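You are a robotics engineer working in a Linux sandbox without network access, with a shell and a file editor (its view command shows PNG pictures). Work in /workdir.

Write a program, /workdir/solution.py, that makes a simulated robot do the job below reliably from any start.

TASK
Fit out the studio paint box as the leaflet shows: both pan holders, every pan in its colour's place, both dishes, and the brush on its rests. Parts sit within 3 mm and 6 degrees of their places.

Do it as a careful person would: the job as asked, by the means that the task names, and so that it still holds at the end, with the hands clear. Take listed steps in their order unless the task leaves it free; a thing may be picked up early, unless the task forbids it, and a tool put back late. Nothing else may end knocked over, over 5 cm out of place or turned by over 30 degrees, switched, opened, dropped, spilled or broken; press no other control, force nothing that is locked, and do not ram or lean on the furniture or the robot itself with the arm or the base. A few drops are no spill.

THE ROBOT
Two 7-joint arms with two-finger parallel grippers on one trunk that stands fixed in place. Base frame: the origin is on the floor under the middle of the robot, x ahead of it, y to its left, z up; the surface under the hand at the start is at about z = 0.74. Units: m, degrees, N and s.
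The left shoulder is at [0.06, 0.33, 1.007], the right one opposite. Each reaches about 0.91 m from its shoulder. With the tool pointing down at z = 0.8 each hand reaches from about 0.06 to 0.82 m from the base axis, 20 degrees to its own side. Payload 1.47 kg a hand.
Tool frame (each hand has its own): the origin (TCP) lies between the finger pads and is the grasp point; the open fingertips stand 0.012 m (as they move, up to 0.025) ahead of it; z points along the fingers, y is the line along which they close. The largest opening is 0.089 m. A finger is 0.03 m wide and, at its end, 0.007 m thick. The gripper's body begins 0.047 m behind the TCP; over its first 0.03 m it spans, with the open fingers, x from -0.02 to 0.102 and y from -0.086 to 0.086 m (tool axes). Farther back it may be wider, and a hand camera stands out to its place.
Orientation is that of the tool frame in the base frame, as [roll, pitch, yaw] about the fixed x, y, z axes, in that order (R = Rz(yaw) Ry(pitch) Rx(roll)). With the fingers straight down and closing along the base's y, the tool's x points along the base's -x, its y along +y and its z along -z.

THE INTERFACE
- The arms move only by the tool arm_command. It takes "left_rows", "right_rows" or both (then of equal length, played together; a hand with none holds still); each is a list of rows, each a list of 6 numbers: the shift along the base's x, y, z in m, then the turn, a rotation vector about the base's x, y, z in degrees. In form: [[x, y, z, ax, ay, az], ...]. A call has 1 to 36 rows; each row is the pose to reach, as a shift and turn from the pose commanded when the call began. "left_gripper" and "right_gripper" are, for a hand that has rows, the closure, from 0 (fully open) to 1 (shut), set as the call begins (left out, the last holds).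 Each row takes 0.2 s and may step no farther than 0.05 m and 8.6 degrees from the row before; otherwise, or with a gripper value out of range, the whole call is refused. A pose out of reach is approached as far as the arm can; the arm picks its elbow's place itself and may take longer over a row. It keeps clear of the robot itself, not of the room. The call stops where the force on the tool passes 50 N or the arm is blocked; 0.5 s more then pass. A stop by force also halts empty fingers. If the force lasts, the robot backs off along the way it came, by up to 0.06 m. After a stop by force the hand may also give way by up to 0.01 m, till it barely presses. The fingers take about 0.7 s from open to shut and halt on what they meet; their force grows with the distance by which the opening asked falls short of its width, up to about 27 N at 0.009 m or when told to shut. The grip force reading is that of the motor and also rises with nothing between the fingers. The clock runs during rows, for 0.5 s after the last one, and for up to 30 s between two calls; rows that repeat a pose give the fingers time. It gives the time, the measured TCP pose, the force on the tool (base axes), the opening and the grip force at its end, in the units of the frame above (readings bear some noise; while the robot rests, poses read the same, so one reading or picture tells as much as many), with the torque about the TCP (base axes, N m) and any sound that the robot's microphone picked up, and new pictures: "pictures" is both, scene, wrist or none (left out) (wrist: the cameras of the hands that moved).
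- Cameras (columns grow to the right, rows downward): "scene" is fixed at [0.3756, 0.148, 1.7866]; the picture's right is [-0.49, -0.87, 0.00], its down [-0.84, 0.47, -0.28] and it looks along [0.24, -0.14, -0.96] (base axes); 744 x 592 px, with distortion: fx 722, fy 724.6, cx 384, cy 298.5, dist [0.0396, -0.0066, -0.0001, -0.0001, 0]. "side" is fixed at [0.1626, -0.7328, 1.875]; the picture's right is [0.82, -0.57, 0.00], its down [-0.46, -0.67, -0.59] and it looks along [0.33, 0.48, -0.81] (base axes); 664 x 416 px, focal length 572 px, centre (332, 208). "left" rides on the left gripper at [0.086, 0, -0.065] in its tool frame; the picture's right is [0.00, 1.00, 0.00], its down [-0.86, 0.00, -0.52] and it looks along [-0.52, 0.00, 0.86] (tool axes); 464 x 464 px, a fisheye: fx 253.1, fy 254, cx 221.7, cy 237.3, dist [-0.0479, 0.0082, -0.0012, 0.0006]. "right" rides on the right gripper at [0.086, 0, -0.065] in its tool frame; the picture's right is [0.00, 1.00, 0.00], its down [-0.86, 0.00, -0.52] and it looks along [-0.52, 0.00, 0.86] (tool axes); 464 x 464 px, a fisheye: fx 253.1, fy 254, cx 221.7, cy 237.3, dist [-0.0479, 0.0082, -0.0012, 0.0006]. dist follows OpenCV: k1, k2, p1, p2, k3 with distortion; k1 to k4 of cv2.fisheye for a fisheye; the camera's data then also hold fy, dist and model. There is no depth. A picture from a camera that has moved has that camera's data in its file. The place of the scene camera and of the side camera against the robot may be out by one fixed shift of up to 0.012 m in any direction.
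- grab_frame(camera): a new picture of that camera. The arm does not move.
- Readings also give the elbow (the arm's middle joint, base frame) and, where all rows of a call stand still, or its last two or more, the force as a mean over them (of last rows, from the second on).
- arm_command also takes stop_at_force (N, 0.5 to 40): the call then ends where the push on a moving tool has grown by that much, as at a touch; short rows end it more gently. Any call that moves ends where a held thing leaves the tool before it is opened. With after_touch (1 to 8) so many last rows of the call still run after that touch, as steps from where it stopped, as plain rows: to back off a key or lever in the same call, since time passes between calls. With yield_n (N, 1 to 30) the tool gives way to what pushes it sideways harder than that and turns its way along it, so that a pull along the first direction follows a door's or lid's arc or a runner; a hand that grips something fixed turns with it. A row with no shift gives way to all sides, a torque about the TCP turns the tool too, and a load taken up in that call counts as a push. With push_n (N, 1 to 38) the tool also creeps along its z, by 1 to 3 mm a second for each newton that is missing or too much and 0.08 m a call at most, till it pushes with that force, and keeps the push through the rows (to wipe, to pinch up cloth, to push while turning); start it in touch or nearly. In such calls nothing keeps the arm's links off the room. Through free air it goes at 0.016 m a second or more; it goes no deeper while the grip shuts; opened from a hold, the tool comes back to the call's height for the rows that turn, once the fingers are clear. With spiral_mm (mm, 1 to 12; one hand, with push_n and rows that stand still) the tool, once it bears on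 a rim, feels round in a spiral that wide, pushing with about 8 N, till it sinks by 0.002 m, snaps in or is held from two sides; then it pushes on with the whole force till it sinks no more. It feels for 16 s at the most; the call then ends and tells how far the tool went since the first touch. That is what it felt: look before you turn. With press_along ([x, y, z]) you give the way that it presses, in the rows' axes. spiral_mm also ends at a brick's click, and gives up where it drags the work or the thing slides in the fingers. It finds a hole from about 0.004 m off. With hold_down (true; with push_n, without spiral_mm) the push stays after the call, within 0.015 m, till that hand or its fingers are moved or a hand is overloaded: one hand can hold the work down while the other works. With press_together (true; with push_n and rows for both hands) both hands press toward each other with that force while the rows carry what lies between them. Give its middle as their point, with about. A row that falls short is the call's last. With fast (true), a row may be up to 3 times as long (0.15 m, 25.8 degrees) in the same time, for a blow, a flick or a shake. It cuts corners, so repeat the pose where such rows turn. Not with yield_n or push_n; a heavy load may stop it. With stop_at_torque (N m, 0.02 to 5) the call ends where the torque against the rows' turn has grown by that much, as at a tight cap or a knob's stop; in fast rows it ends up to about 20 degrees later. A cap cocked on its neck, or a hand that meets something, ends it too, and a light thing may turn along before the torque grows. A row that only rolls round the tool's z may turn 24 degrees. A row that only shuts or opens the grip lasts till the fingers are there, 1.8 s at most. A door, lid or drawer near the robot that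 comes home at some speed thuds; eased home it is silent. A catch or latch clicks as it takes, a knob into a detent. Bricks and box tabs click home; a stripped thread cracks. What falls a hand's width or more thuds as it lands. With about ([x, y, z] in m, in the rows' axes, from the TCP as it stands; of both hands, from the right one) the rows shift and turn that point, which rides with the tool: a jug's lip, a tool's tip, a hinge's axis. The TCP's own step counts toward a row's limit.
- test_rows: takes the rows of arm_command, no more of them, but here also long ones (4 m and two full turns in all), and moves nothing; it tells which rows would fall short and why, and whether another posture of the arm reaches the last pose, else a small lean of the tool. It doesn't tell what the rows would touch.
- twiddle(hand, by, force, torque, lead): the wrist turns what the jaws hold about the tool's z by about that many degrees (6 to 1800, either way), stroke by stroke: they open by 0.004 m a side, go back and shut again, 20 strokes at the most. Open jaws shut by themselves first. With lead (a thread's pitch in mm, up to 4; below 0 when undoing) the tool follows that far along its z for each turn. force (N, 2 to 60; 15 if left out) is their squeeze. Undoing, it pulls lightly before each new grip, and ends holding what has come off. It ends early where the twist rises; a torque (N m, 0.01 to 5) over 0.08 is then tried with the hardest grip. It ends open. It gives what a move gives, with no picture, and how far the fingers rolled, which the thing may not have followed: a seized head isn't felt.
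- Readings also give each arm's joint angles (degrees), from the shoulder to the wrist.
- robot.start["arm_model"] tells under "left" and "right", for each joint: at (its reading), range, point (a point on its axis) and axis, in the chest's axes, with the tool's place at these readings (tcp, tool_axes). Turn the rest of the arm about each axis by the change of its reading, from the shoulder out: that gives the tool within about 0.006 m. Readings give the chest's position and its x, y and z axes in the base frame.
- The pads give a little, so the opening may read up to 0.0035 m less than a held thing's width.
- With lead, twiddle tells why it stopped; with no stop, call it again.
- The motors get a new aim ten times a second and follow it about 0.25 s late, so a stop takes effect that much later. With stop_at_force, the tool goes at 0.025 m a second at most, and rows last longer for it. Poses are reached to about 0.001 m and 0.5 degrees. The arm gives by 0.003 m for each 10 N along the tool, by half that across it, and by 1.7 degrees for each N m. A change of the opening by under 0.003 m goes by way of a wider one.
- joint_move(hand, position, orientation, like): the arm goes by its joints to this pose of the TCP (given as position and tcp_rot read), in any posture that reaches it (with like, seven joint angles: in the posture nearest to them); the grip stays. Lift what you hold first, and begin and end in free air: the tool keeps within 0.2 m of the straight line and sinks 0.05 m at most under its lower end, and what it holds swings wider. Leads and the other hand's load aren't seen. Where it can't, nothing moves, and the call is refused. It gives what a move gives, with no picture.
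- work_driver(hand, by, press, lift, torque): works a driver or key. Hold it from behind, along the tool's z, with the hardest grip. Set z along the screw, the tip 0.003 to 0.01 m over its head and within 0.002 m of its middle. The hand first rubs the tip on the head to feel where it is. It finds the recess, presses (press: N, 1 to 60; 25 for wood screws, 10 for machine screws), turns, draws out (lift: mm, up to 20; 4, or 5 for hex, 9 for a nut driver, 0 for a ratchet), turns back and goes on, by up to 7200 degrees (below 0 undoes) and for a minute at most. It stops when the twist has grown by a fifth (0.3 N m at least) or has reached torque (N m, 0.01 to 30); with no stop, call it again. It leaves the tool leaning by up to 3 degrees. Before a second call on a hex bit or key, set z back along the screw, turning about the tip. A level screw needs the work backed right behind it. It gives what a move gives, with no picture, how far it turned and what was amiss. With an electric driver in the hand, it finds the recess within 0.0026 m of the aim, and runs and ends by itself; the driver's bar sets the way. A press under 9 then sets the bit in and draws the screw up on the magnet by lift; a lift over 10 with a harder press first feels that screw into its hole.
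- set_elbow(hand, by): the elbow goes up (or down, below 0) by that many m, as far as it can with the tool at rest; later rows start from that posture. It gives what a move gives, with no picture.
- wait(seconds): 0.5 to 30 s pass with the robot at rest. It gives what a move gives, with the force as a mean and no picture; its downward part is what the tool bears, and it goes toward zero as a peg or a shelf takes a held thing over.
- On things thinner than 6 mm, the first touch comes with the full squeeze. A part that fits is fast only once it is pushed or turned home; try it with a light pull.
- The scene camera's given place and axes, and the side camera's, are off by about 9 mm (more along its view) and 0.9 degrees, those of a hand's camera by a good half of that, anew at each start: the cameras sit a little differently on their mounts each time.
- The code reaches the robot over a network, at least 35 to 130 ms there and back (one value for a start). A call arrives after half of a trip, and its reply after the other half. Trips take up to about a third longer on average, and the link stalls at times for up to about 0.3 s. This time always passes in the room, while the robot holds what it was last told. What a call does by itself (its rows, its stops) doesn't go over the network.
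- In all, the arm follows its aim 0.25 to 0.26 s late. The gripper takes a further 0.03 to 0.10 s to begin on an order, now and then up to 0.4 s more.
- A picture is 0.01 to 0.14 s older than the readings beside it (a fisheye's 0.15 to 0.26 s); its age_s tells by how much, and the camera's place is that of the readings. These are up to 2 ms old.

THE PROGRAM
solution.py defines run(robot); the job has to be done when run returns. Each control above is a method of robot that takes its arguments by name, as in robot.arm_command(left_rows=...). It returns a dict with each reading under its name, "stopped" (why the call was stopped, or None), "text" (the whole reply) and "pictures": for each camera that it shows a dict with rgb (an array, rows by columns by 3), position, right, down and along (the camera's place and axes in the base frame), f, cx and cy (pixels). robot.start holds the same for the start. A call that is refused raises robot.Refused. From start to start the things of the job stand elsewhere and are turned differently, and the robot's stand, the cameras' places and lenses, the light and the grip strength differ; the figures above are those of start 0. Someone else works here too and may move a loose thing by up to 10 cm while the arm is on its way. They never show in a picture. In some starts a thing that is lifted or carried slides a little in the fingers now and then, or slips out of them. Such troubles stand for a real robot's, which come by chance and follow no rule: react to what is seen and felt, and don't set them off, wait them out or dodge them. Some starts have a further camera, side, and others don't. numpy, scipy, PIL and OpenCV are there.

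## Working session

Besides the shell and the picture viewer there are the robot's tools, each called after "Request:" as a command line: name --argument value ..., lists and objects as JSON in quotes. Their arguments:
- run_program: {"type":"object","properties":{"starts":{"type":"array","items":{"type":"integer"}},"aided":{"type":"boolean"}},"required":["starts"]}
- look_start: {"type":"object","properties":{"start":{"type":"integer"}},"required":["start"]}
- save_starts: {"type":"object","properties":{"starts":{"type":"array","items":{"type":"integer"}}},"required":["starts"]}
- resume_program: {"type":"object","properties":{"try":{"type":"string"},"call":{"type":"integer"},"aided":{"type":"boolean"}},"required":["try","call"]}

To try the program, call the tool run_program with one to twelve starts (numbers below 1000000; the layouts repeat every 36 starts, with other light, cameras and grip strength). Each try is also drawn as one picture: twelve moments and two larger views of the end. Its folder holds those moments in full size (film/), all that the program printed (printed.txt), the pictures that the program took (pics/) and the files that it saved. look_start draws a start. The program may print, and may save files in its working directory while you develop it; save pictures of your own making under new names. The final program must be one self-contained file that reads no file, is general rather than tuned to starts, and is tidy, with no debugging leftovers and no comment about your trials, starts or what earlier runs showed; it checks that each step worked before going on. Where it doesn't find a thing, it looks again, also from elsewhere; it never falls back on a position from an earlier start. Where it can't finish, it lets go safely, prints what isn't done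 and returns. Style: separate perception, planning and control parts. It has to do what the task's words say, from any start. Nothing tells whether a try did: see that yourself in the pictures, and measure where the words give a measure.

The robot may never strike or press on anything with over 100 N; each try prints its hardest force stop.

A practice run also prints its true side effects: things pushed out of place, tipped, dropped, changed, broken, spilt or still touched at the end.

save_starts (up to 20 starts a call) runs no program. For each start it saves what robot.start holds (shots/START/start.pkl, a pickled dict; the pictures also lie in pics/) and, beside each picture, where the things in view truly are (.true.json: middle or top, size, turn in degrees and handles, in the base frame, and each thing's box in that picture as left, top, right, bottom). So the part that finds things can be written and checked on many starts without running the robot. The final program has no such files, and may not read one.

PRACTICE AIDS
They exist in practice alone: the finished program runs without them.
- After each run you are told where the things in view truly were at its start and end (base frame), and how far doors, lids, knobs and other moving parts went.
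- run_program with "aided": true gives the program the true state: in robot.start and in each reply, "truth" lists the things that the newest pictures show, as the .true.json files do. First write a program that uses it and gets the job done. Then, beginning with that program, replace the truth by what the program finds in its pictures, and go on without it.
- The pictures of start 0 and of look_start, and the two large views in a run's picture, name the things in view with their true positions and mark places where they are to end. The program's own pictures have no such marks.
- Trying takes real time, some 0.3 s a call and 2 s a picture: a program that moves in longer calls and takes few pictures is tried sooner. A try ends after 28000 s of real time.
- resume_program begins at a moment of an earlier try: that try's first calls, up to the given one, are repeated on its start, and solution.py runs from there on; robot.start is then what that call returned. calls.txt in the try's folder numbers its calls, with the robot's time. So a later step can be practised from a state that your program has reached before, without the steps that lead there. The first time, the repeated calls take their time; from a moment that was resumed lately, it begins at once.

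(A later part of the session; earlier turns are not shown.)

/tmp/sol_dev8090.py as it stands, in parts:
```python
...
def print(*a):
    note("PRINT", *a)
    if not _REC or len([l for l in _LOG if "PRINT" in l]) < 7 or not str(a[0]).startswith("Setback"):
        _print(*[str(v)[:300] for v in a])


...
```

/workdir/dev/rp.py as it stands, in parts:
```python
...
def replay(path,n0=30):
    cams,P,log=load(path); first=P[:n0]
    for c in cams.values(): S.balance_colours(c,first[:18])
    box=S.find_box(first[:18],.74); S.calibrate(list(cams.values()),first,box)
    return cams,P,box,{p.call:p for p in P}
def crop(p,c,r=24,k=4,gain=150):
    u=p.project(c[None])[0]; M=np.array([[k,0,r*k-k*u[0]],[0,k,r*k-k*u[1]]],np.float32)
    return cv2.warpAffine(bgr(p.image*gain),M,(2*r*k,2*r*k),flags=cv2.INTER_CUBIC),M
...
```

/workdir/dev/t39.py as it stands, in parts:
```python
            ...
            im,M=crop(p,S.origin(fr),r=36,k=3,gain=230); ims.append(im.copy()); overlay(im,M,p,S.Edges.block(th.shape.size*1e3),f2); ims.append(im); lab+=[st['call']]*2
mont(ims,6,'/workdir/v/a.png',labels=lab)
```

```bash
cd /workdir; cat src/50_job.py; cat dev/hook.py; cat dev/plans.py
```

```text
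# ----------------------------------------------------------------------------------------------
# The job: getting about, looking and handling
# ----------------------------------------------------------------------------------------------

class Worker:
    """Both arms, of which one is out at a time, and the scene as far as they have seen it."""

    ROUGH_TABLE = 0.74
    OVERVIEW = [(x, y, slant) for x, slant, ys in ((0.41, 16, (0.5, 0.3, 0.1)), (0.6, 6, (0.1, 0.3, 0.5)),
                                                   (0.79, -6, (0.5, 0.3, 0.1))) for y in ys]
    WIDER_VIEW = [(x, y, slant) for x, slant, ys in ((0.33, 16, (0.6, 0.2, 0)), (0.51, 11, (0, 0.2, 0.4, 0.6)),
                                                     (0.7, 0, (0.6, 0.4, 0.2, 0)), (0.86, -10, (0.2, 0.4))) for y in ys]
    ALL_ROUND = ((0, 31), (70, 11), (105, -4), (0, -9), (-70, 11), (-105, -4))
    SCRUBS = np.array([1.0, 1.6, 2.3]) * MM
    MOST_SWIVEL = 65.0

    def __init__(self, robot):
        self.arms = {side: Arm(robot, side) for side in SIDES}
        self.scene, self.busy, self.load = None, None, None

    def planner(self, without=None):
        reaches = {side: arm.reach for side, arm in self.arms.items()}
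        if not self.scene:
            return Planner(reaches, ground(self.ROUGH_TABLE))
        return Planner(reaches, self.scene.floors(), self.scene.obstacles(without))

    # Getting about

    def _rest(self, arm):
        return tool_pose([0.33, 0.48 * arm.reach.outward, self.ROUGH_TABLE + 0.24], 180 + 20 * arm.reach.outward)

    def _travel(self, arm, goal, opening=None, look=False, lift=0.0):
        """Take a hand to a pose by a free route, first straight up by `lift`."""
        load = padded_hand(min(arm.opening, opening or 1), max(arm.opening, opening or 0))
        if self.load:
            load = Solids.join([load, self.load.solids])
        path = self.planner().route(arm.side, above(arm.tool, lift), goal, load)
        if path is None:
            raise Trouble(f"the {arm.side} arm has no free route")
        return arm.follow(path, opening, look)

    def _reach_out(self, arm, goal, opening):
        """Take an empty hand to a pose and give its picture from there; the other arm makes way."""
        if self.busy is not arm or arm.swivel > self.MOST_SWIVEL:
            self.park()
        self.busy = arm
        return self._travel(arm, goal, opening, look=True)

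    def park(self):
        """Bring the arm that is out to its rest, in its usual posture."""
        arm, self.busy = self.busy, None
        if arm:
            try:
                self._travel(arm, self._rest(arm))
            except Trouble:
                arm.follow([above(arm.tool, 2 * HOVER)])
                arm.swing(self._rest(arm))
            if arm.swivel > self.MOST_SWIVEL / 2:
                with suppress(Trouble):
                    arm.swing(self._rest(arm))

    def withdraw(self):
        """Set down whatever is between the fingers, and take the hand away."""
        arm, load, self.load = self.busy, self.load, None
        if load and arm.opening > 5 * MM:
            arm.lower(above(arm.tool, -0.15))
        if load:
            arm.set_opening(min(arm.opening + 8 * MM, OPENINGS[-1]))
        if arm and arm.tool[2, 3] < self.ROUGH_TABLE + 0.1:
            arm.follow([above(arm.tool)], step=15 * MM)
        self.park()

    # Looking

    def _in_turn(self):
        return sorted(self.arms.values(), key=lambda arm: arm is not self.busy)

    def _views(self, arm, wishes):
        """Pictures from the viewpoints nearest to these (target, azimuth, slant, distance)."""
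        planner = self.planner()
        views = [planner.viewpoint(arm.side, arm.camera.mount, *wish) for wish in wishes]
        return [self._reach_out(arm, tool, OPENINGS[-2]) for tool, cost in views if np.isfinite(cost)]

    def _overview(self, spots, turn=0):
        pictures = []
        for arm in self._in_turn():
            sign = arm.reach.outward
            targets = [(np.array([x, y * sign, self.ROUGH_TABLE]), slant) for x, y, slant in spots]
            pictures += self._views(arm, [(target, arm.reach.bearing(target) + turn * sign, slant, 0.24)
                                          for target, slant in targets])
        return pictures

    def _round_the_box(self, box):
        pictures = []
        for arm in self._in_turn():
            bearing = arm.reach.bearing(box.position)
            pictures += self._views(arm, [(box.position, bearing + turn, tilt, 0.19) for turn, tilt in self.ALL_ROUND])
        return pictures

    def _close_ups(self, part):
        """Pictures of a part from three sides, by the better arm for it; a pan on edge is seen front and back."""
        planner, point = self.planner(), part.position

        def wishes(arm):
            bearing, slant, turns = arm.reach.bearing(point), 26, np.array([-110, 0, 110])
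            if part.shape in PANS and abs(lean_of(part.frame) - 90) < 35:
                front = wrap(np.degrees(np.arctan2(part.frame[1, 2], part.frame[0, 2])) - bearing, 180)
                slant, turns = 40, front - np.copysign([0, 90, 180], front)
            return [(point, bearing + turn, slant, 0.16) for turn in turns]

        def effort(arm):
            costs = [min(planner.viewpoint(arm.side, arm.camera.mount, *wish)[1], 10) for wish in wishes(arm)]
            return sum(costs) + 1.5 * (arm is not self.busy) + max(-point[1] * arm.reach.outward, 0) / 0.1

        arm = min(self.arms.values(), key=effort)
        return self._views(arm, wishes(arm))

    def get_to_know(self):
        """Find the box, fit the cameras' mounts on it, read the leaflet and find all the rest."""
        for arm in self.arms.values():
            arm.swing(self._rest(arm))
        cameras, pictures = [arm.camera for arm in self.arms.values()], []
        for spots in (self.OVERVIEW, self.WIDER_VIEW):
            pictures += self._overview(spots)
            for camera in cameras:
                balance_colours(camera, pictures)
            if box := find_box(pictures, self.ROUGH_TABLE):
                pictures += self._round_the_box(box)
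                calibrate(cameras, pictures, box)
                leaflet = find_leaflet(pictures, box.position[2] - BOX.size[2])
                if leaflet and box.quality > 0.5:
                    self.scene = Scene(box, leaflet, read_leaflet(pictures, leaflet))
                    self.scene.update(pictures)
                    note("scene", self.scene)
                    return
        raise Trouble("the box or the leaflet is nowhere to be seen")

    def survey(self, thorough=False):
        pictures = self._overview(self.OVERVIEW) + (self._overview(self.WIDER_VIEW, 60) if thorough else [])
        self.scene.update(pictures, thorough)
        note("scene", self.scene)

    def look_over(self):
        """Check from all sides that every part in the box sits as it should."""
        self.scene.check_kit(self._round_the_box(self.scene.box), closely=True)

    def inspect(self, part, place=None):
        """Look at a part closely: does it sit in its place, or else how does it lie?"""
        pictures = self._close_ups(part)
        if not (place and self.scene.lies_at(part, place) and self.scene.confirm(part, place, pictures, closely=True)):
            self.scene.match_again(part, pictures)

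    # Handling

    def _pick(self, arm, move):
        part, hover = move.part, above(move.part.frame @ move.pick)
        picture = self._reach_out(arm, hover, move.grips.opening)
        if arm.swivel > self.MOST_SWIVEL:
            picture = self._reach_out(arm, hover, move.grips.opening)
        if not self.scene.sight(part, picture):
            raise Trouble(f"the {part.shape.name} is not where it was seen")
        tool = part.frame @ move.pick
        if arm.lower(tool) and arm.height_over(tool) > 1.5 * MM:
            raise Trouble(f"the hand met something on its way down to the {part.shape.name}")
        arm.set_opening(0.0)
        self.scene.parts.remove(part)
        self.load = Thing(part.shape, squared(inverse(arm.tool) @ part.frame, move.hold))
        note("held", self.load.frame @ move.hold, arm.opening / MM)
        self._check_hold(arm, move)

    def _check_hold(self, arm, move):
        if not move.holds(arm.opening):
            raise Trouble(f"the fingers do not hold the {move.part.shape.name} as they should")

    def _holding_at(self, frame):
        """The tool pose that has the held part at this pose."""
        return frame @ inverse(self.load.frame)

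    def _insert(self, arm, move):
        """Bring the held part into its place, feeling for the hollow if it lands on the rim; true once it is home."""
        place, scene = move.place, self.scene
        picture = self._travel(arm, above(self._holding_at(scene.target(place) @ move.goal)), look=True,
                               lift=HOVER)
        self._check_hold(arm, move)
        if not scene.track(scene.base_of(place), picture, self.load.solids.at(arm.tool)):
            raise Trouble("the box is not where it was seen")
        home = self._holding_at(scene.target(place) @ move.goal)
        arm.feel_down(home, 9 * MM, 2 * MM)
        heights = [arm.height_over(home)]
        note("insert", inverse(home) @ arm.tool)
        for width in self.SCRUBS:
            if 1.9 * MM < heights[-1] < 12 * MM and not has_sunk_home(place.shape, heights):
                arm.scrub(home, width)
                heights.append(arm.height_over(home))
                note("scrub", inverse(home) @ arm.tool)
        return has_sunk_home(place.shape, heights)

    def _set_down(self, arm, frame):
        tool = self._holding_at(frame)
        self._travel(arm, above(tool), lift=HOVER)
        arm.feel_down(tool, 5 * MM, 7 * MM)

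    def _let_go(self, arm, move):
        """Open the fingers and draw the hand straight up; gives a picture from there."""
        move.part.frame, move.part.inspected = arm.tool @ self.load.frame, False
        arm.set_opening(move.grips.release)
        self.load = None
        self.scene.parts.append(move.part)
        return arm.follow([above(arm.tool)], look=True, step=15 * MM)

    def carry(self, move):
        """Make a transfer and check its outcome; a part that will not go home is set down on the table."""
        arm, part, place = self.arms[move.side], move.part, move.place
        note("carry", move)
        self._pick(arm, move)
        source = arm.tool @ self.load.frame
        try:
            home = bool(place) and (self._insert(arm, move) or self._insert(arm, move))
        except Trouble:
            if move.holds(arm.opening):
                self._set_down(arm, source)
                self._let_go(arm, move)
            raise
        if not home:
            spot = self.planner().resting_spot(move, yaw_of(self.scene.box.frame)) if place else move.goal
            self._set_down(arm, source if spot is None else spot)
        picture = self._let_go(arm, move)
        if home and part.shape not in HOLDERS:
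            self.scene.track(self.scene.base_of(place), picture)
            if self.scene.confirm(part, place, [picture]):
                return
        self.inspect(part, place)


def has_sunk_home(shape, heights):
    """Judge by the hand's heights over home, at the first touch and after each scrub.

    A small part that has slid in the fingers stands higher, but still drops into its hollow or stays there.
    """
    if heights[-1] <= 1.9 * MM:
        return True
    return shape not in HOLDERS and len(heights) > 1 and (heights[-1] < 2.9 * MM or heights[0] - heights[-1] > 3 * MM)


# ----------------------------------------------------------------------------------------------
# The job: deciding what to do next
# ----------------------------------------------------------------------------------------------

class Stuck(Trouble):
    """With what is known of the scene, no move leads on."""


class Job:
    """Works through the leaflet's steps; after any setback the whole table is surveyed anew."""

    MOST_SETBACKS = 16
    MOST_TRIES = 10
    MOST_CHECKS = 3

    def __init__(self, robot):
        self.worker = Worker(robot)
        self.tries, self.checks = Counter(), 0
        self.uncovered = self.unchecked = False

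    @property
    def scene(self):
        return self.worker.scene

    def _survey(self, thorough=False):
        self.worker.survey(thorough)
        self.uncovered = False

    def _carry(self, move):
        self.unchecked = True
        self.uncovered |= move.part.shape in HOLDERS
        self.worker.carry(move)

    def _plan(self, part, place):
        """The next move for a part: into its place, or first onto the open table if that is much safer."""
        planner, target = self.worker.planner(part), self.scene.target(place)
        direct = planner.to_place(part, place, target)
        if direct and (direct.cost < 1.2 or self.tries[place] >= 2):
            return direct
        detour = planner.aside(part, yaw_of(target))
        return direct if direct and (not detour or direct.cost < detour.cost + 1.0) else detour

    def _clear_away(self, parts):
        """Inspect or move one of these parts; false if none can be moved."""
        for part in parts:
            if self.scene.doubtful(part):
                self.worker.inspect(part)
                return True
            if move := self.worker.planner(part).aside(part, yaw_of(self.scene.box.frame)):
                self._carry(move)
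                return True
        return False

    def _advance(self, places):
        """Make one look or move toward filling these places."""
        scene, chosen = self.scene, self.scene.choice()
        wanted = [(place, chosen[place]) for place in places if place in chosen]
        for place, part in wanted:
            if scene.doubtful(part) or scene.lies_at(part, place) and not part.inspected:
                return self.worker.inspect(part, place)
            blockers = scene.blockers(place, part)
            move = not blockers and self._plan(part, place)
            self.tries[place] += bool(blockers or move)
            if move:
                return self._carry(move)
            if self._clear_away(blockers):
                return None
        for part in scene.loose():
            if part not in chosen.values() and not part.inspected and len(wanted) < len(places):
                return self.worker.inspect(part)
        for place, part in wanted:
            self.tries[place] += 1
            if self._clear_away(scene.neighbours(part)):
                return None
        self.tries.update(dict.fromkeys(places, 3))
        raise Stuck("no way was found to fill " + names_of(places))

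    def _next_places(self):
        """The empty places of the earliest step, without those that were given up."""
        places = [place for place in self.scene.empty_places() if self.tries[place] < self.MOST_TRIES
                  and (not place.within or self.scene.seated(place.within))]
        return [place for place in places if place.step == places[0].step]

    def _fill(self):
        """Fill the places, with a survey once the holders hide nothing any more and a check at the end."""
        while (places := self._next_places()) or self.unchecked and self.checks < self.MOST_CHECKS:
            if not places:
                self.worker.look_over()
                self.checks, self.unchecked = self.checks + 1, False
            elif self.uncovered and places[0].shape not in HOLDERS:
                self._survey()
            else:
                self._advance(places)

    def work(self):
        setback = None
        for _ in range(self.MOST_SETBACKS):
            try:
                self.worker.withdraw()
                if self.scene:
                    self._survey(thorough=isinstance(setback, Stuck))
                else:
                    self.worker.get_to_know()
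                self._fill()
                break
            except Trouble as trouble:
                print(f"Setback: {trouble}.")
                setback = trouble
        with suppress(Trouble):
            self.worker.withdraw()
        return self.scene.empty_places() if self.scene else PLACES


def names_of(places):
    return ", ".join(place.name for place in places)


def run(robot):
    empty = Job(robot).work()
    print(f"Not done: {names_of(empty)}." if empty else "The paint box is fitted out.")


# ---- dev hook (not part of the final program) ----
import pickle as _pickle, time as _time, traceback as _tb, os as _os

_LOG = []
_REC = None
_MOST_CALLS = 620


def _fmt(v):
    if isinstance(v, Thing):
        p = v.position / MM
        return "<%s %.1f,%.1f,%.1f y%.0f l%.0f q%.2f%s>" % (v.shape.name, *p, yaw_of(v.frame), lean_of(v.frame), v.quality, " S" if v.seat else "")
    if isinstance(v, Transfer):
        t = v.part.frame @ v.pick
        return "%s %s -> %s w%.0f/%.0f lean%.0f cost%.2f tip%s" % (v.side, _fmt(v.part), v.place.name if v.place else "aside" + _fmt(v.goal), v.grips.width / MM, v.grips.opening / MM, 180 - lean_of(t), v.cost, np.round(origin(inverse(v.hold)) / MM - [0, 0, tip_reach(v.grips.width) / MM], 1))
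    if isinstance(v, Scene):
        ch = {id(p): k.name for k, p in v.choice().items()}
        return "\n   ".join([""] + ["%s %s" % (ch.get(id(p), "-"), _fmt(p)) for p in v.loose() + v.stands + v.mats + [v.box, v.leaflet]] + ["missing " + str([p.name for p in v.empty_places() if p.name not in ch.values()]) + " clutter %d" % len(v.clutter)])
    if isinstance(v, np.ndarray) and v.shape == (4, 4):
        return "[%.1f %.1f %.1f|%.1f %.1f %.1f]" % (*(origin(v) / MM), *turn_of(v))
    if isinstance(v, (float, np.floating)):
        return "%.2f" % v
    return str(v)


def note(*a):
    if a[0] in ("track", "box"):
        d = nudge(pose(), origin(a[2]) - a[1].position, turn_of(a[2] @ inverse(a[1].frame)))
        a = (a[0], a[1].shape.name, d, a[3])
    line = "%d %s" % (len(_REC.log) - 1 if _REC else 0, " ".join(_fmt(v) for v in a))
    _LOG.append(line)
    if _REC and _REC.live:
        with open("log.txt", "a") as f:
            f.write(line + "\n")


_print = print


def print(*a):
    note("PRINT", *a)
    if not _REC or len([l for l in _LOG if "PRINT" in l]) < 7 or not str(a[0]).startswith("Setback"):
        _print(*[str(v)[:300] for v in a])


class _Recorder:
    def __init__(self, robot, live=True):
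        self._robot, self.Refused, self.start, self.log, self.live = robot, robot.Refused, robot.start, [], live
        self._add("start", {}, robot.start)

    def _add(self, name, kw, reply):
        self.log.append(name)
        if not self.live:
            return
        reply = dict(reply)
        if reply.get("pictures"):
            reply["pictures"] = {k: dict(v, rgb=cv2.imencode(".png", v["rgb"])[1]) for k, v in reply["pictures"].items()}
        with open("rec.pkl", "ab") as f:
            _pickle.dump((name, kw, reply), f)

    def __getattr__(self, name):
        def call(**kw):
            if len(self.log) > _MOST_CALLS:
                raise RuntimeError("call budget used up")
            try:
                reply = getattr(self._robot, name)(**kw)
            except self.Refused as e:
                self._add(name, kw, {"refused": str(e)})
                raise
            self._add(name, kw, reply)
            return reply
        return call


_SIGNS = {}
_PLANS = {}


def _sabotage(robot):
    """Practice only: misplace or drop some parts on purpose, to try the recovery."""
    global _MOST_CALLS
    plan = dict(_PLANS.get(_SIGNS.get(tuple(robot.start["left_position"])), {}))
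    if not plan:
        return
    _MOST_CALLS, Job.MOST_SETBACKS = 900, 14
    plain = Worker._insert

    def insert(self, arm, move):
        what = plan.pop(move.place.name, None)
        if what is None:
            return plain(self, arm, move)
        note("SABOTAGE", move.place.name, what)
        scene, place = self.scene, move.place
        hover = above(self._holding_at(scene.target(place) @ move.goal))
        if isinstance(what, float):
            path = self.planner().route(arm.side, above(arm.tool), hover, Solids.join([padded_hand(arm.opening), self.load.solids]))
            arm.follow(path[:max(int(what * len(path)), 2)])
            arm.set_opening(min(arm.opening + 20 * MM, OPENINGS[-1]))
            arm.set_opening(0.0)
            raise Trouble("dropped on purpose")
        picture = self._travel(arm, hover, look=True, lift=HOVER)
        scene.track(scene.base_of(place), picture, self.load.solids.at(arm.tool))
        arm.feel_down(self._holding_at(scene.target(place) @ pose(np.array(what + (0,)) * MM) @ move.goal), 9 * MM, 2 * MM)
        return True
    Worker._insert = insert


_plain_run = run


def run(robot):
    global _REC
    cv2.setNumThreads(1)
    Job.MOST_SETBACKS = 8
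    _REC = _Recorder(robot)
    _sabotage(robot)
    t0, c0 = _time.time(), _time.process_time()
    try:
        _plain_run(_REC)
    except Exception:
        _print(_tb.format_exc()[-900:])
        note(_tb.format_exc())
    _print("calls %d real %.0fs cpu %.0fs" % (len(_REC.log), _time.time() - t0, _time.process_time() - c0))


_SIGNS.update({(0.448, 0.1157, 0.9871): 1, (0.4512, 0.1035, 1.0464): 2})
_PLANS.update({1: {'full pan 2': (1.7, 0), 'full pan 4': (0, 1.8), 'full pan 6': (3, 0), 'half pan 1': (0, -1.7), 'half pan 3': (-1.7, 0), 'half pan 5': (0, 3), 'half pan 7': (1.7, 1.7), 'dish 1': (3, 0)}, 2: {'half pan holder': 1.0, 'full pan 3': 1.0, 'full pan 6': 0.9, 'half pan 2': 0.92, 'half pan 6': 1.0, 'dish 1': 0.95, 'brush': 0.9}})
```

```bash
cd /workdir; cat dev/lg.sh dev/sb.sh dev/snap.py; for r in runs/017_*; do echo == $r; grep PRINT $r/log.txt | cut -c1-150; done
```

```text
#!/bin/sh
# lg.sh RUN from to : log lines between call numbers, without scenes/pecks
awk -v a=$2 -v b=$3 '/^[0-9]/ && $1>=a && $1<=b' /workdir/runs/$1/log.txt | grep -v "^[0-9]* \(${4:-insert\|paint\|tint\|scene}\)" | cut -c1-170
#!/bin/sh
# sb.sh RUN n : the n log lines before each setback (without scene dumps)
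grep '^[0-9]' /workdir/runs/$1/log.txt | grep -v '^[0-9]* \(tint\|scene\|proud\|box\|confirm .* True\)' | grep -B${2:-3} PRINT | sed 's/half pan/hp/g; s/full pan/fp/g' | cut -c1-165
"""Replay a recorded run with the source that made it; save the scene before each perception step."""
import sys,pickle,glob,importlib.util,os,numpy as np,cv2
run,srcdir=sys.argv[1],sys.argv[2]
src=''.join(open(f).read() for f in sorted(glob.glob(srcdir+'/*.py'))+['/workdir/dev/hook.py']+glob.glob(srcdir+'/99_plans.txt'))
path='/tmp/snap%d.py'%os.getpid(); open(path,'w').write(src)
spec=importlib.util.spec_from_file_location('old',path); S=importlib.util.module_from_spec(spec); sys.modules['old']=S; spec.loader.exec_module(S)
cv2.setNumThreads(1)
f=open(f'/workdir/runs/{run}/rec.pkl','rb'); log=[]
while True:
    try: log.append(pickle.load(f))
    except EOFError: break
def unpack(rep):
    rep=dict(rep)
    if rep.get('pictures'): rep['pictures']={k:dict(v,rgb=cv2.imdecode(v['rgb'],1)) for k,v in rep['pictures'].items()}
    return rep
class Done(BaseException): pass
class Fake:
    class Refused(Exception): pass
    def __init__(s): s.n=0; s.start=unpack(log[0][2])
    def __getattr__(s,name):
        def call(**kw):
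            s.n+=1
            if s.n>=len(log) or log[s.n][0]!=name or set(kw)!=set(log[s.n][1]): print('diverged/end at',s.n,len(log)); raise Done
            if 'refused' in log[s.n][2]: raise s.Refused(log[s.n][2]['refused'])
            return unpack(log[s.n][2])
        return call
R=Fake(); out=[]
def th(t): return (t.shape.name,t.frame.copy(),float(t.quality),t.tint,t.seat and t.seat.name,t.inspected)
def state(s): return dict(box=th(s.box),leaflet=th(s.leaflet),paints={k.name:v for k,v in s.paints.items()},table=s.table,mats=[th(t) for t in s.mats],stands=[th(t) for t in s.stands],parts=[th(t) for t in s.parts],clutter=(s.clutter.frames,s.clutter.halves))
oi=S.Picture.__init__
def init(s,*a): oi(s,*a); s.call=R.n
S.Picture.__init__=init
def conv(s,a):
    if isinstance(a,S.Thing): return ('box',) if a is s.box else ('part',s.parts.index(a))
    if isinstance(a,S.Place): return ('place',a.name)
    if isinstance(a,S.Picture): return ('picture',a.call)
    if isinstance(a,S.Solids): return ('solids',a.frames,a.halves)
    if isinstance(a,list): return ('pictures',[p.call for p in a])
    return ('value',a)
depth=[0]
def wrapm(name):
    o=getattr(S.Scene,name)
    def m(s,*a,**k):
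        rec=dict(kind=name,call=R.n,before=state(s),args=[conv(s,v) for v in a],kw=k) if not depth[0] else None
        depth[0]+=1
        try: r=o(s,*a,**k)
        finally: depth[0]-=1
        if rec: rec.update(result=r,after=state(s)); out.append(rec)
        return r
    setattr(S.Scene,name,m)
for n in ('track','confirm','match_again','update','check_kit'): wrapm(n)
S.Job.MOST_SETBACKS=8; S._sabotage(R); job=S.Job(R)
try: job.work()
except Done: pass
pickle.dump(dict(steps=out,cams={k:(a.camera.mount,a.camera.balance) for k,a in job.worker.arms.items()}),open(f'/workdir/runs/{run}/snap.pkl','wb'))
print(run,len(out),R.n,len(log))
== runs/017_start1
128 PRINT Setback: the fingers do not hold the full pan as they should.
496 PRINT Setback: no way was found to fill half pan 7.
627 PRINT Setback: the fingers do not hold the half pan as they should.
674 PRINT Not done: half pan 7.
== runs/017_start10
42 PRINT Setback: the left hand stopped short (stopped in row 5 (left hand): the held thing left the tool; the commanded pose is now the measured one)
149 PRINT Setback: the full pan is not where it was seen.
355 PRINT The paint box is fitted out.
== runs/017_start11
172 PRINT Setback: the left hand stopped short (stopped in row 11 (left hand): the held thing left the tool; the commanded pose is now the measured on
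222 PRINT Setback: no way was found to fill full pan 6.
273 PRINT Setback: no way was found to fill full pan 6.
481 PRINT The paint box is fitted out.
== runs/017_start2
58 PRINT Setback: dropped on purpose.
149 PRINT Setback: dropped on purpose.
196 PRINT Setback: the left hand stopped short (stopped in row 11 (left hand): the held thing left the tool; the commanded pose is now the measured on
249 PRINT Setback: dropped on purpose.
327 PRINT Setback: dropped on purpose.
377 PRINT Setback: dropped on purpose.
426 PRINT Setback: dropped on purpose.
451 PRINT Setback: no way was found to fill brush.
501 PRINT Setback: no way was found to fill brush.
551 PRINT Setback: no way was found to fill brush.
616 PRINT Not done: brush.
== runs/017_start22
160 PRINT Setback: the left hand stopped short (stopped in row 6 (left hand): the held thing left the tool; the commanded pose is now the measured one
248 PRINT Setback: no way was found to fill full pan holder.
510 PRINT The paint box is fitted out.
== runs/017_start24
290 PRINT The paint box is fitted out.
== runs/017_start29
316 PRINT The paint box is fitted out.
== runs/017_start34
54 PRINT Setback: the right hand stopped short (stopped in row 13 (right hand): the held thing left the tool; the commanded pose is now the measured o
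257 PRINT Setback: the full pan is not where it was seen.
309 PRINT Setback: the right hand stopped short (stopped in row 9 (right hand): the held thing left the tool; the commanded pose is now the measured o
459 PRINT The paint box is fitted out.
== runs/017_start6
44 PRINT Setback: the fingers do not hold the full pan holder as they should.
333 PRINT The paint box is fitted out.
== runs/017_start7
132 PRINT Setback: the full pan is not where it was seen.
320 PRINT The paint box is fitted out.
```

```bash
cd /workdir; cat dev/rp.py dev/cl.py dev/data.py dev/ed.py dev/t41.py
```

```text
from data import *
import time
def replay(path,n0=30):
    cams,P,log=load(path); first=P[:n0]
    for c in cams.values(): S.balance_colours(c,first[:18])
    box=S.find_box(first[:18],.74); S.calibrate(list(cams.values()),first,box)
    return cams,P,box,{p.call:p for p in P}
def crop(p,c,r=24,k=4,gain=150):
    u=p.project(c[None])[0]; M=np.array([[k,0,r*k-k*u[0]],[0,k,r*k-k*u[1]]],np.float32)
    return cv2.warpAffine(bgr(p.image*gain),M,(2*r*k,2*r*k),flags=cv2.INTER_CUBIC),M
def overlay(im,M,p,edges,frame,col=(0,0,255)):
    px,clear=S.draw_edges(edges,frame[None],p)
    for a,b in px[0][clear[0]]:
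        cv2.line(im,tuple(np.round((M@np.r_[a,1])*16).astype(int)),tuple(np.round((M@np.r_[b,1])*16).astype(int)),col,1,cv2.LINE_AA,4)
F=S._fmt
def delta(a,b): return F(S.nudge(S.pose(),S.origin(a)-S.origin(b),S.turn_of(a@S.inverse(b))))
# cl.py RUN a b [names]: calls with tool pose, opening, force and truth of the named things
from data import *
log=records('/workdir/runs/'+sys.argv[1]); names=sys.argv[4:]; last={}
for n in range(int(sys.argv[2]),int(sys.argv[3])+1):
    name,kw,rep=log[n]; h='left' if 'left_rows' in kw or kw.get('hand')=='left' else 'right'
    if 'refused' in rep: print(n,rep); continue
    rows=kw.get(h+'_rows'); 
    print(n,h[0],name[:5],len(rows) if rows else '',{k[:6]:(round(v,2) if isinstance(v,float) else v) for k,v in kw.items() if 'rows' not in k and k not in('pictures','position','orientation','like','hand','press_along')},F if 0 else S._fmt(tool(rep,h)),'w%.1f'%(rep[h+'_gripper_width']*1e3),rep[h+'_ft_force'],(rep['stopped'] or '')[:70])
    for t in (rep.get('truth') or []):
        if any(k in t['name'] for k in names):
            v=(t.get('centre'),t.get('yaw'),t.get('tilt'))
            if last.get(t['name'])!=v: print('      ',t['name'],*v)
            last[t['name']]=v
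import pickle, glob, json, sys, numpy as np, cv2, importlib.util, os
sys.path.insert(0,'/workdir/dev')
from mont import mont
PATH='/tmp/sol_dev%d.py'%os.getpid()
def module():
    src=''.join(open(f).read() for f in sorted(glob.glob('/workdir/src/*.py'))+['/workdir/dev/hook.py'])
    open(PATH,'w').write(src)
    spec=importlib.util.spec_from_file_location('sol_dev',PATH); m=importlib.util.module_from_spec(spec); sys.modules['sol_dev']=m; spec.loader.exec_module(m); import linecache; linecache.getlines(PATH); return m
S=module()
def unpack(rep):
    rep=dict(rep)
    if rep.get('pictures'): rep['pictures']={k:dict(v,rgb=cv2.imdecode(v['rgb'],1)) for k,v in rep['pictures'].items()}
    return rep
def tool(rep,h):
    T=S.pose(rep[h+'_position']); T[:3,:3]=S.Rotation.from_euler('xyz',rep[h+'_tcp_rot'],degrees=True).as_matrix(); return T
def records(path):
    f=open(path+'/rec.pkl','rb'); out=[]
    while True:
        try: out.append(pickle.load(f))
        except (EOFError,pickle.UnpicklingError): break
    return out[0] if isinstance(out[0],list) else out
def load(path):
    log=records(path); st=unpack(log[0][2])
    cams={h:S.Camera(st['pictures'][h],tool(st,h)) for h in S.SIDES}; P=[]
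    for n,(name,kw,rep) in enumerate(log[1:]):
        for h,p in (unpack(rep).get('pictures') or {}).items():
            if h in cams and h+'_position' in rep:
                P.append(S.Picture(cams[h],p['rgb'],tool(rep,h),rep[h+'_gripper_width'])); P[-1].call=n+1; P[-1].side=h
    return cams,P,log
def surveydir(i): return sorted(glob.glob(f'/workdir/data/start{i}'))[-1]
def truth(i):
    T={}
    for f in glob.glob(f'/workdir/shots/{i}/pics/*.true.json'):
        for t in json.load(open(f))['things']: T[t['name']]=t
    return T
def bgr(a,gain=1): return np.clip(a*gain,0,255).astype(np.uint8)[:,:,::-1].copy()
def sub(p,a,b):
    p='/workdir/src/'+p; s=open(p).read(); assert s.count(a)==1,(p,a,s.count(a)); open(p,'w').write(s.replace(a,b))
def between(p,a,b,new):
    p='/workdir/src/'+p; s=open(p).read(); assert s.count(a)==1,(p,a,s.count(a)); i=s.index(a); j=s.index(b,i+1) if b else len(s); open(p,'w').write(s[:i]+new+s[j:])
from bench import *
MM=1e-3
def rim(pan,frame,pictures,solids):
    along,side=S.grid([-0.5,0,0.5],[-1,1]); border=np.r_[np.c_[along,side],np.c_[side,along]]
    rings=np.array([np.c_[border*(pan.shape.size[:2]/2-i),np.full(len(border),pan.shape.size[2]/2)] for i in np.array([3.5,2,1.3,.65,0])*MM])
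    normal,points=frame[:3,2],S.transform(frame,rings); spot=points[0].mean(0)+3*MM*(S.UP-normal*normal[2])
    views=S.best_pictures([p for p in pictures if S.unit(p.eye-spot)@normal>.3],spot,5,solids)
    if not views: return None
    L=np.log(np.array([S.sample(p.image,p.project(points)).mean(2) for p in views])+.02); d=L[:,1:]-L[:,:1]
    return S.saturation(S.colour_at(spot,views)),np.median(np.quantile(d.max(1),.35,axis=1)),np.median(d[:,2].mean(1)),np.median(np.median(d[:,1:3].max(1),axis=1)),np.median(d[:,1].mean(1))
rows={}
for R in runs():
    for st in R.steps:
        if st['kind']=='match_again':
            sc,(part,pics)=R.live(st)
            if part.shape not in S.PANS: continue
            sc.parts.remove(part); pans=[S.match_pan(part.position,pics,sc.floors(),sc._kit(),sc._surroundings(),part)]
        elif st['kind']=='update':
            sc,a=R.live(st); pics=a[0]; sc=scene(st['after'])
            pans=[S.match_pan(p.position,pics,sc.floors(),sc._kit(),sc._surroundings()) for p in sc.loose() if p.shape in S.PANS and (S.lean_of(p.frame)>60 or S.saturation(p.tint)<.12 and p.tint.mean()>.3)]
        else: continue
        for pan in pans:
            if pan.quality<.45: continue
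            a,b=(rim(pan,f,pics,sc._surroundings()) for f in (pan.frame,pan.frame@S.spin(1,180))); side=S.lean_of(pan.frame)>60; k=st['kind'][:5]
            if a and a[0]<.15 and pan.tint.mean()>.17: rows.setdefault((k,'grey','side' if side else 'up'),[]).append(a)
            if b: rows.setdefault((k,'base','side' if side else 'up'),[]).append(b)
np.set_printoptions(precision=2,suppress=True)
for k,v in sorted(rows.items()): print(k,len(v),np.quantile(v,[0,.1,.5,.9,1],axis=0).T.tolist() and '\n'+str(np.quantile(v,[0,.1,.5,.9,1],axis=0).T))
```

```bash
cd /workdir; cat dev/bench.py; echo; cat /tmp/s1.txt /tmp/s2.txt; ls runs/*/snap.pkl; awk '/^[0-9]/{p=($1>=165 && $1<=330)} p' runs/017_start11/log.txt | grep -v "^[0-9]* \(insert\|paint\|tint\|confirm .* True\)" | grep -v "mat \|leaflet\|strip\|cradle\|dish\|brush\|   half pan" | cut -c1-170 | head -90
```

```text
"""Recorded perception steps (snap.pkl) as live objects of the current source."""
from rp import *
cv2.setNumThreads(1)
SH={s.name:s for s in (S.FULL_PAN,S.HALF_PAN,S.FULL_HOLDER,S.HALF_HOLDER,S.DISH,S.BRUSH,S.BOX,S.LEAFLET,S.MAT,S.STRIP,S.CRADLE)}
PL={p.name:p for p in S.PLACES}
def thing(t): return S.Thing(SH[t[0]],t[1].copy(),t[2],t[3],PL.get(t[4]),t[5])
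def scene(st):
    s=S.Scene(thing(st['box']),thing(st['leaflet']),{SH[k]:v for k,v in st['paints'].items()}); s.table=st['table']
    s.mats,s.stands,s.parts=([thing(t) for t in st[k]] for k in ('mats','stands','parts')); s.clutter=S.Solids(*st['clutter']); return s
class Run:
    def __init__(s,name):
        s.name=name; s.start=int(name.split('start')[1]); d=pickle.load(open(f'/workdir/runs/{name}/snap.pkl','rb')); s.steps=d['steps']
        s.cams,P,s.log=load(f'/workdir/runs/{name}'); s.log=[(a,b,{k:v for k,v in c.items() if k!='pictures'}) for a,b,c in s.log]; s.C={p.call:p for p in P}
        for k,(m,b) in d['cams'].items(): s.cams[k].mount,s.cams[k].balance=m,b
    def live(s,step):
        sc=scene(step['before']); out=[]
        for a in step['args']:
            out.append({'box':lambda:sc.box,'part':lambda:sc.parts[a[1]],'place':lambda:PL[a[1]],'picture':lambda:s.C[a[1]],'solids':lambda:S.Solids(a[1],a[2]),'pictures':lambda:[s.C[c] for c in a[1]],'value':lambda:a[1]}[a[0]]())
        return sc,out
def runs(*pats):
    for pat in pats or ['0*']:
        for d in sorted(glob.glob(f'/workdir/runs/{pat}/snap.pkl')): yield Run(d.split('/')[-2])
def pan_edges(shape):
    l,w=shape.size[:2]/S.MM
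    return S.Edges.join(shape.edges,S.Edges.outline(S.rectangle(l-2.6,w-2.6),5,sign=-1))
def gap(shape,a,b):
    """largest corner distance (mm) between two poses of a block"""
    A,B=(S.transform(f,S.CORNERS*shape.size/2) for f in (a,b))
    return np.linalg.norm(A[:,None]-B,axis=2).min(1).max()/S.MM

runs/015_start0/snap.pkl
runs/015_start14/snap.pkl
runs/015_start16/snap.pkl
runs/015_start22/snap.pkl
runs/015_start26/snap.pkl
runs/015_start4/snap.pkl
runs/015_start8/snap.pkl
runs/015_start9/snap.pkl
168 again <full pan 733.8,82.7,749.0 y139 l25 q0.77> <full pan 733.2,82.5,750.6 y139 l21 q0.80>
168 carry left <full pan 733.2,82.5,750.6 y139 l21 q0.80> -> aside[400.0 0.0 745.2|0.0 0.0 88.9] w19/33 lean15 cost0.34 tip[ 3.  -0.   1.5]
169 track full pan [0.2 -0.2 0.0|-0.0 0.0 0.2] 0.89
171 held [-0.1 -0.0 0.3|-0.0 -0.1 -0.0] 19.10
172 PRINT Setback: the left hand stopped short (stopped in row 11 (left hand): the held thing left the tool; the commanded pose is now the measured one).
194 box box [-0.7 0.1 0.0|0.0 0.0 -0.1] 0.76
194 scene 
   full pan 7 <full pan 649.5,93.0,749.9 y12 l38 q0.64>
   full pan 6 <full pan 376.3,23.4,748.5 y120 l90 q0.54>
   - <box 614.9,-63.5,757.0 y-91 l0 q0.96>
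   missing [] clutter 164
197 again <full pan 376.3,23.4,748.5 y120 l90 q0.54> <full pan 376.2,23.4,748.5 y-61 l90 q0.39>
201 again <full pan 649.5,93.0,749.9 y12 l38 q0.64> <full pan 649.9,93.1,753.1 y5 l36 q0.85>
201 carry left <full pan 649.9,93.1,753.1 y5 l36 q0.85> -> aside[400.0 -60.0 748.9|11.9 11.6 88.4] w19/33 lean12 cost0.60 tip[-3. -0. -3.]
202 track full pan [0.1 -0.4 0.0|0.0 -0.0 1.8] 0.93
204 held [-0.1 0.0 -0.7|0.0 -0.1 -0.0] 19.40
212 again <full pan 400.3,-60.4,748.0 y89 l15 q0.85> <full pan 401.5,-60.3,744.0 y89 l0 q0.92>
212 carry right <full pan 401.5,-60.3,744.0 y89 l0 q0.92> -> full pan 7 w30/44 lean0 cost0.10 tip[ 0. -0.  0.]
215 track full pan [0.4 -0.8 0.0|0.0 0.0 -0.0] 0.90
217 held [-0.3 0.0 -0.2|0.0 0.2 -0.0] 30.20
218 track full pan holder [0.2 -0.4 0.0|0.0 0.0 -0.0] 0.84
222 track full pan holder [-0.1 0.1 0.0|0.0 0.0 -0.2] 0.83
222 PRINT Setback: no way was found to fill full pan 6.
270 box box [0.1 0.0 0.0|0.0 0.0 0.2] 0.73
270 scene 
   full pan 6 <full pan 376.3,23.3,748.5 y118 l90 q0.73>
   - <box 615.1,-63.6,757.0 y-91 l0 q0.96>
   missing [] clutter 165
273 again <full pan 376.3,23.3,748.5 y118 l90 q0.73> <full pan 376.4,23.2,748.5 y118 l90 q0.33>
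273 PRINT Setback: no way was found to fill full pan 6.
321 box box [-0.1 0.2 0.0|0.0 0.0 0.1] 0.74
321 scene 
   full pan 6 <full pan 376.2,23.2,748.5 y118 l90 q0.78>
   - <box 614.9,-63.5,757.0 y-91 l0 q0.96>
   missing [] clutter 162
324 again <full pan 376.2,23.2,748.5 y118 l90 q0.78> <full pan 376.2,22.8,748.5 y119 l90 q0.37>
324 carry right <full pan 376.2,22.8,748.5 y119 l90 q0.37> -> aside[430.0 0.0 749.2|-23.2 23.7 86.6] w30/44 lean30 cost2.52 tip[ 0.   0.  -1.5]
326 track full pan [1.3 -1.7 0.0|-0.0 -0.0 -2.4] 0.68
328 held [-0.1 0.0 0.6|0.0 -0.0 0.0] 30.00
```

```bash
cd /workdir/dev; cat mont.py; cat > t45.py <<'E'
from rp import *
cams,P,box,C=replay('/workdir/runs/017_start11')
c=np.array([.3763,.0233,.7485])
ims=[crop(C[n],c,r=32,k=4)[0] for n in (195,196,197,271,272,273,322,323,324) if n in C]
cv2.imwrite('/workdir/v/a.png',np.vstack([np.hstack(ims[i:i+3]) for i in range(0,9,3)]))
for n in (195,196,197): print(C[n].eye-c)
E
python t45.py; python cl.py 017_start11 171 173 "pan"| tail -20
```

```text
import sys,cv2,numpy as np
def mont(ims,cols,out,k=1,labels=None):
    ims=[cv2.resize(i,None,fx=k,fy=k,interpolation=cv2.INTER_CUBIC) if k!=1 else i.copy() for i in ims]
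    H=max(i.shape[0] for i in ims);W=max(i.shape[1] for i in ims)
    rows=(len(ims)+cols-1)//cols
    c=np.zeros((rows*H,cols*W,3),np.uint8)
    for n,i in enumerate(ims):
        if i.ndim==2: i=cv2.cvtColor(i,cv2.COLOR_GRAY2BGR)
        y,x=n//cols*H,n%cols*W; c[y:y+i.shape[0],x:x+i.shape[1]]=i
        if labels: cv2.putText(c,str(labels[n]),(x+4,y+16),0,0.55,(0,255,255),1,cv2.LINE_AA)
    cv2.imwrite(out,c)
if __name__=='__main__':
    out,cols,k=sys.argv[1],int(sys.argv[2]),float(sys.argv[3]); fs=sys.argv[4:]
    mont([cv2.imread(f) for f in fs],cols,out,k,[f.split('/')[-1][:-4] for f in fs])
[-0.05189407  0.08995648  0.12239098]
[0.08952614 0.0511494  0.12245594]
[ 0.05131816 -0.08914543  0.12302158]
171 l arm_c 1 {'left_g': 1.0} [727.3 74.2 776.1|-155.6 -71.4 -20.4] w19.1 [0.2, -0.3, 0.2] 
       full pan holder [0.671, -0.064, 0.765] -91.0 0
       yellow full pan [0.673, 0.015, 0.763] -91.0 0
       orange full pan [0.672, -0.011, 0.763] -91.0 0
       red full pan [0.672, -0.038, 0.763] 89.0 0
       pink full pan [0.671, -0.064, 0.763] 89.0 0
       purple full pan [0.671, -0.09, 0.763] -91.0 0
       blue full pan [0.733, 0.082, 0.75] 138.0 20
       green full pan [0.65, 0.093, 0.752] 6.0 32
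       half pan holder [0.62, -0.064, 0.765] 89.0 0
       cream half pan [0.714, -0.296, 0.754] -120.0 0
       gold half pan [0.627, -0.306, 0.754] -128.0 0
       brown half pan [0.667, -0.281, 0.754] -55.0 0
       green half pan [0.773, -0.413, 0.754] 146.0 0
       teal half pan [0.794, -0.163, 0.745] 93.0 0
       blue half pan [0.754, -0.127, 0.745] 65.0 0
172 l arm_c 11 {} [399.1 0.6 815.3|-179.5 1.7 9.6] w0.0 [-0.5, 0.8, 0.6] stopped in row 11 (left hand): the held thing left the tool; the comma
       blue full pan [0.375, 0.026, 0.75] -63.0 67
173 l arm_c 1 {'left_g': 0.91} [399.3 0.5 815.3|-179.5 1.7 9.4] w8.0 [0.1, 0.4, 0.5] 
       blue full pan [0.375, 0.026, 0.75] -63.0 68
```

View /workdir/v/a.png

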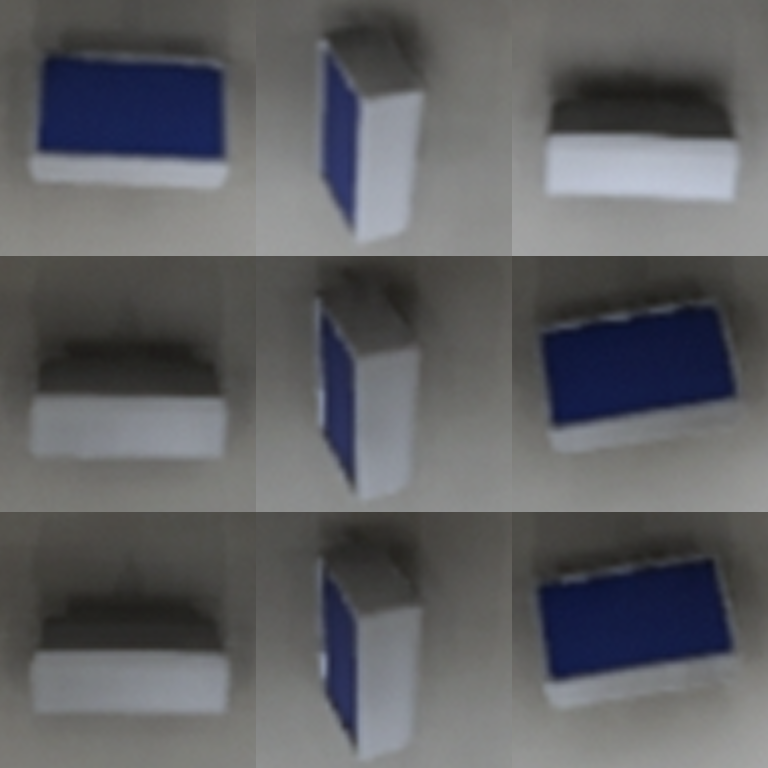

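```bash
cd /workdir; awk '/^[0-9]/{p=($1>=30 && $1<=310)} p' runs/017_start22/log.txt | grep -v "^[0-9]* \(insert\|paint\|tint\|confirm .* True\|track\|held\|scrub\)" | grep -v "mat \|leaflet\|strip\|cradle\|dish\|brush\|   half pan [0-9]\|   full pan [0-9]" | cut -c1-170 | head -60
```

```text
35 box box [-0.0 -0.0 0.0|0.0 0.0 -0.0] 0.98
35 scene 
   half pan holder <half pan holder 739.9,262.4,762.1 y90 l0 q0.73>
   full pan holder <full pan holder 677.7,262.4,762.1 y90 l0 q0.71>
   - <box 481.7,16.2,756.9 y-4 l0 q0.97>
   missing [] clutter 156
38 again <full pan holder 677.7,262.4,762.1 y90 l0 q0.71> <full pan holder 677.8,262.2,762.5 y90 l0 q0.78>
38 carry left <full pan holder 677.8,262.2,762.5 y90 l0 q0.78> -> full pan holder w38/52 lean0 cost0.16 tip[0. 0. 0.]
50 proud full pan holder 0.74 0.14 [0.0 -0.0 0.6|0.0 -0.1 0.0]
53 again <half pan holder 739.9,262.4,762.1 y90 l0 q0.73> <half pan holder 739.9,262.2,762.5 y90 l0 q0.75>
53 carry left <half pan holder 739.9,262.2,762.5 y90 l0 q0.75> -> half pan holder w27/41 lean0 cost0.16 tip[-0.  0.  0.]
65 proud half pan holder 0.70 0.01 [-0.0 -0.0 0.4|0.3 -0.1 -0.0]
85 box box [0.5 -0.3 0.0|0.0 0.0 0.1] 0.87
85 scene 
   - <box 481.7,16.0,756.9 y-4 l0 q0.97>
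   missing [] clutter 155
89 again <full pan 698.5,131.4,748.4 y-87 l90 q0.84> <full pan 698.3,131.5,748.4 y-86 l90 q0.68>
89 carry left <full pan 698.3,131.5,748.4 y-86 l90 q0.68> -> aside[310.0 -120.0 751.0|-24.7 -22.8 -92.0] w30/44 lean18 cost3.93 tip[6. 0. 0.]
100 again <full pan 310.2,-120.2,748.2 y-94 l30 q0.68> <full pan 310.0,-123.2,743.9 y86 l0 q0.89>
100 carry right <full pan 310.0,-123.2,743.9 y86 l0 q0.89> -> full pan 1 w30/44 lean0 cost0.27 tip[ 0. -0.  0.]
110 carry left <full pan 641.5,372.9,752.9 y76 l0 q0.81> -> full pan 2 w30/44 lean0 cost0.11 tip[-3. -0.  0.]
119 carry left <full pan 642.0,31.6,743.9 y90 l0 q0.90> -> full pan 3 w30/44 lean0 cost0.11 tip[-3.  0.  0.]
127 carry left <full pan 724.8,69.9,743.9 y117 l0 q0.97> -> full pan 4 w30/44 lean6 cost0.17 tip[-3.  0. -0.]
135 carry left <full pan 562.2,226.5,752.9 y170 l0 q0.87> -> full pan 5 w30/44 lean0 cost0.11 tip[-3.  0.  0.]
143 carry left <full pan 480.6,243.5,743.9 y37 l0 q0.92> -> full pan 6 w30/44 lean0 cost0.11 tip[-3. -0.  0.]
151 carry left <full pan 823.9,318.1,743.9 y8 l0 q1.00> -> full pan 7 w30/44 lean18 cost1.19 tip[-6.   0.   1.5]
160 PRINT Setback: the left hand stopped short (stopped in row 6 (left hand): the held thing left the tool; the commanded pose is now the measured one).
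181 box box [-0.4 0.3 0.0|0.0 0.0 0.1] 0.83
181 confirm full pan holder False 5 [3.4 0.8 0.0|0.0 0.0 0.1] 0.40
181 confirm full pan 1 False 5 [4.9 0.9 0.0|0.0 0.0 0.5] 0.76
181 confirm full pan 2 False 5 [5.0 1.1 0.0|0.0 0.0 0.0] 0.74
181 confirm full pan 3 False 5 [4.7 1.1 0.0|0.0 0.0 0.7] 0.75
181 confirm full pan 4 False 4 [3.5 0.7 0.0|0.0 0.0 0.2] 0.57
181 confirm full pan 5 False 5 [3.3 0.9 0.0|0.0 0.0 0.5] 0.74
181 confirm full pan 6 False 5 [5.0 0.3 0.0|0.0 0.0 -1.4] 0.66
181 scene 
   full pan holder <full pan holder 465.3,74.2,759.9 y176 l0 q0.58>
   - <box 481.9,16.2,756.9 y-4 l0 q0.97>
   missing ['full pan 1', 'full pan 2', 'full pan 3', 'full pan 4', 'full pan 5', 'full pan 6'] clutter 154
184 again <full pan holder 465.3,74.2,759.9 y176 l0 q0.58> <full pan holder 464.7,74.1,759.7 y176 l0 q0.51>
188 again <full pan 572.6,65.6,768.7 y-4 l17 q0.47> <full pan 573.3,65.3,768.9 y-4 l18 q0.73>
188 carry left <full pan 573.3,65.3,768.9 y-4 l18 q0.73> -> aside[310.0 0.0 745.1|0.0 0.0 -4.4] w30/44 lean7 cost0.33 tip[-3. -0.  0.]
200 again <full pan 309.6,0.1,745.3 y-5 l0 q0.73> <full pan 308.5,-0.1,743.9 y-4 l0 q0.93>
200 carry left <full pan holder 464.7,74.1,759.7 y176 l0 q0.51> -> full pan holder w38/52 lean0 cost0.16 tip[0. 0. 0.]
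223 again <full pan holder 309.7,-120.3,745.5 y175 l0 q0.51> <full pan holder 309.8,-120.3,743.9 y175 l0 q0.40>
223 carry right <full pan holder 309.8,-120.3,743.9 y175 l0 q0.40> -> full pan holder w38/52 lean0 cost0.32 tip[0. 0. 0.]
248 again <full pan holder 310.0,-149.4,744.4 y176 l0 q0.40> <full pan holder 313.4,-149.7,747.8 y176 l22 q0.41>
248 PRINT Setback: no way was found to fill full pan holder.
296 box box [-0.4 -0.9 0.0|0.0 0.0 0.0] 0.90
296 scene 
   full pan holder <full pan holder 337.5,-151.3,743.5 y175 l0 q0.52>
   - <box 480.4,14.0,756.9 y-5 l0 q0.97>
   missing ['full pan 1', 'full pan 2', 'full pan 3', 'full pan 4', 'full pan 5', 'full pan 6'] clutter 149
300 again <full pan holder 337.5,-151.3,743.5 y175 l0 q0.52> <full pan holder 337.0,-151.6,743.8 y176 l0 q0.44>
300 carry right <full pan holder 337.0,-151.6,743.8 y176 l0 q0.44> -> full pan holder w38/52 lean0 cost0.31 tip[0. 0. 0.]
```

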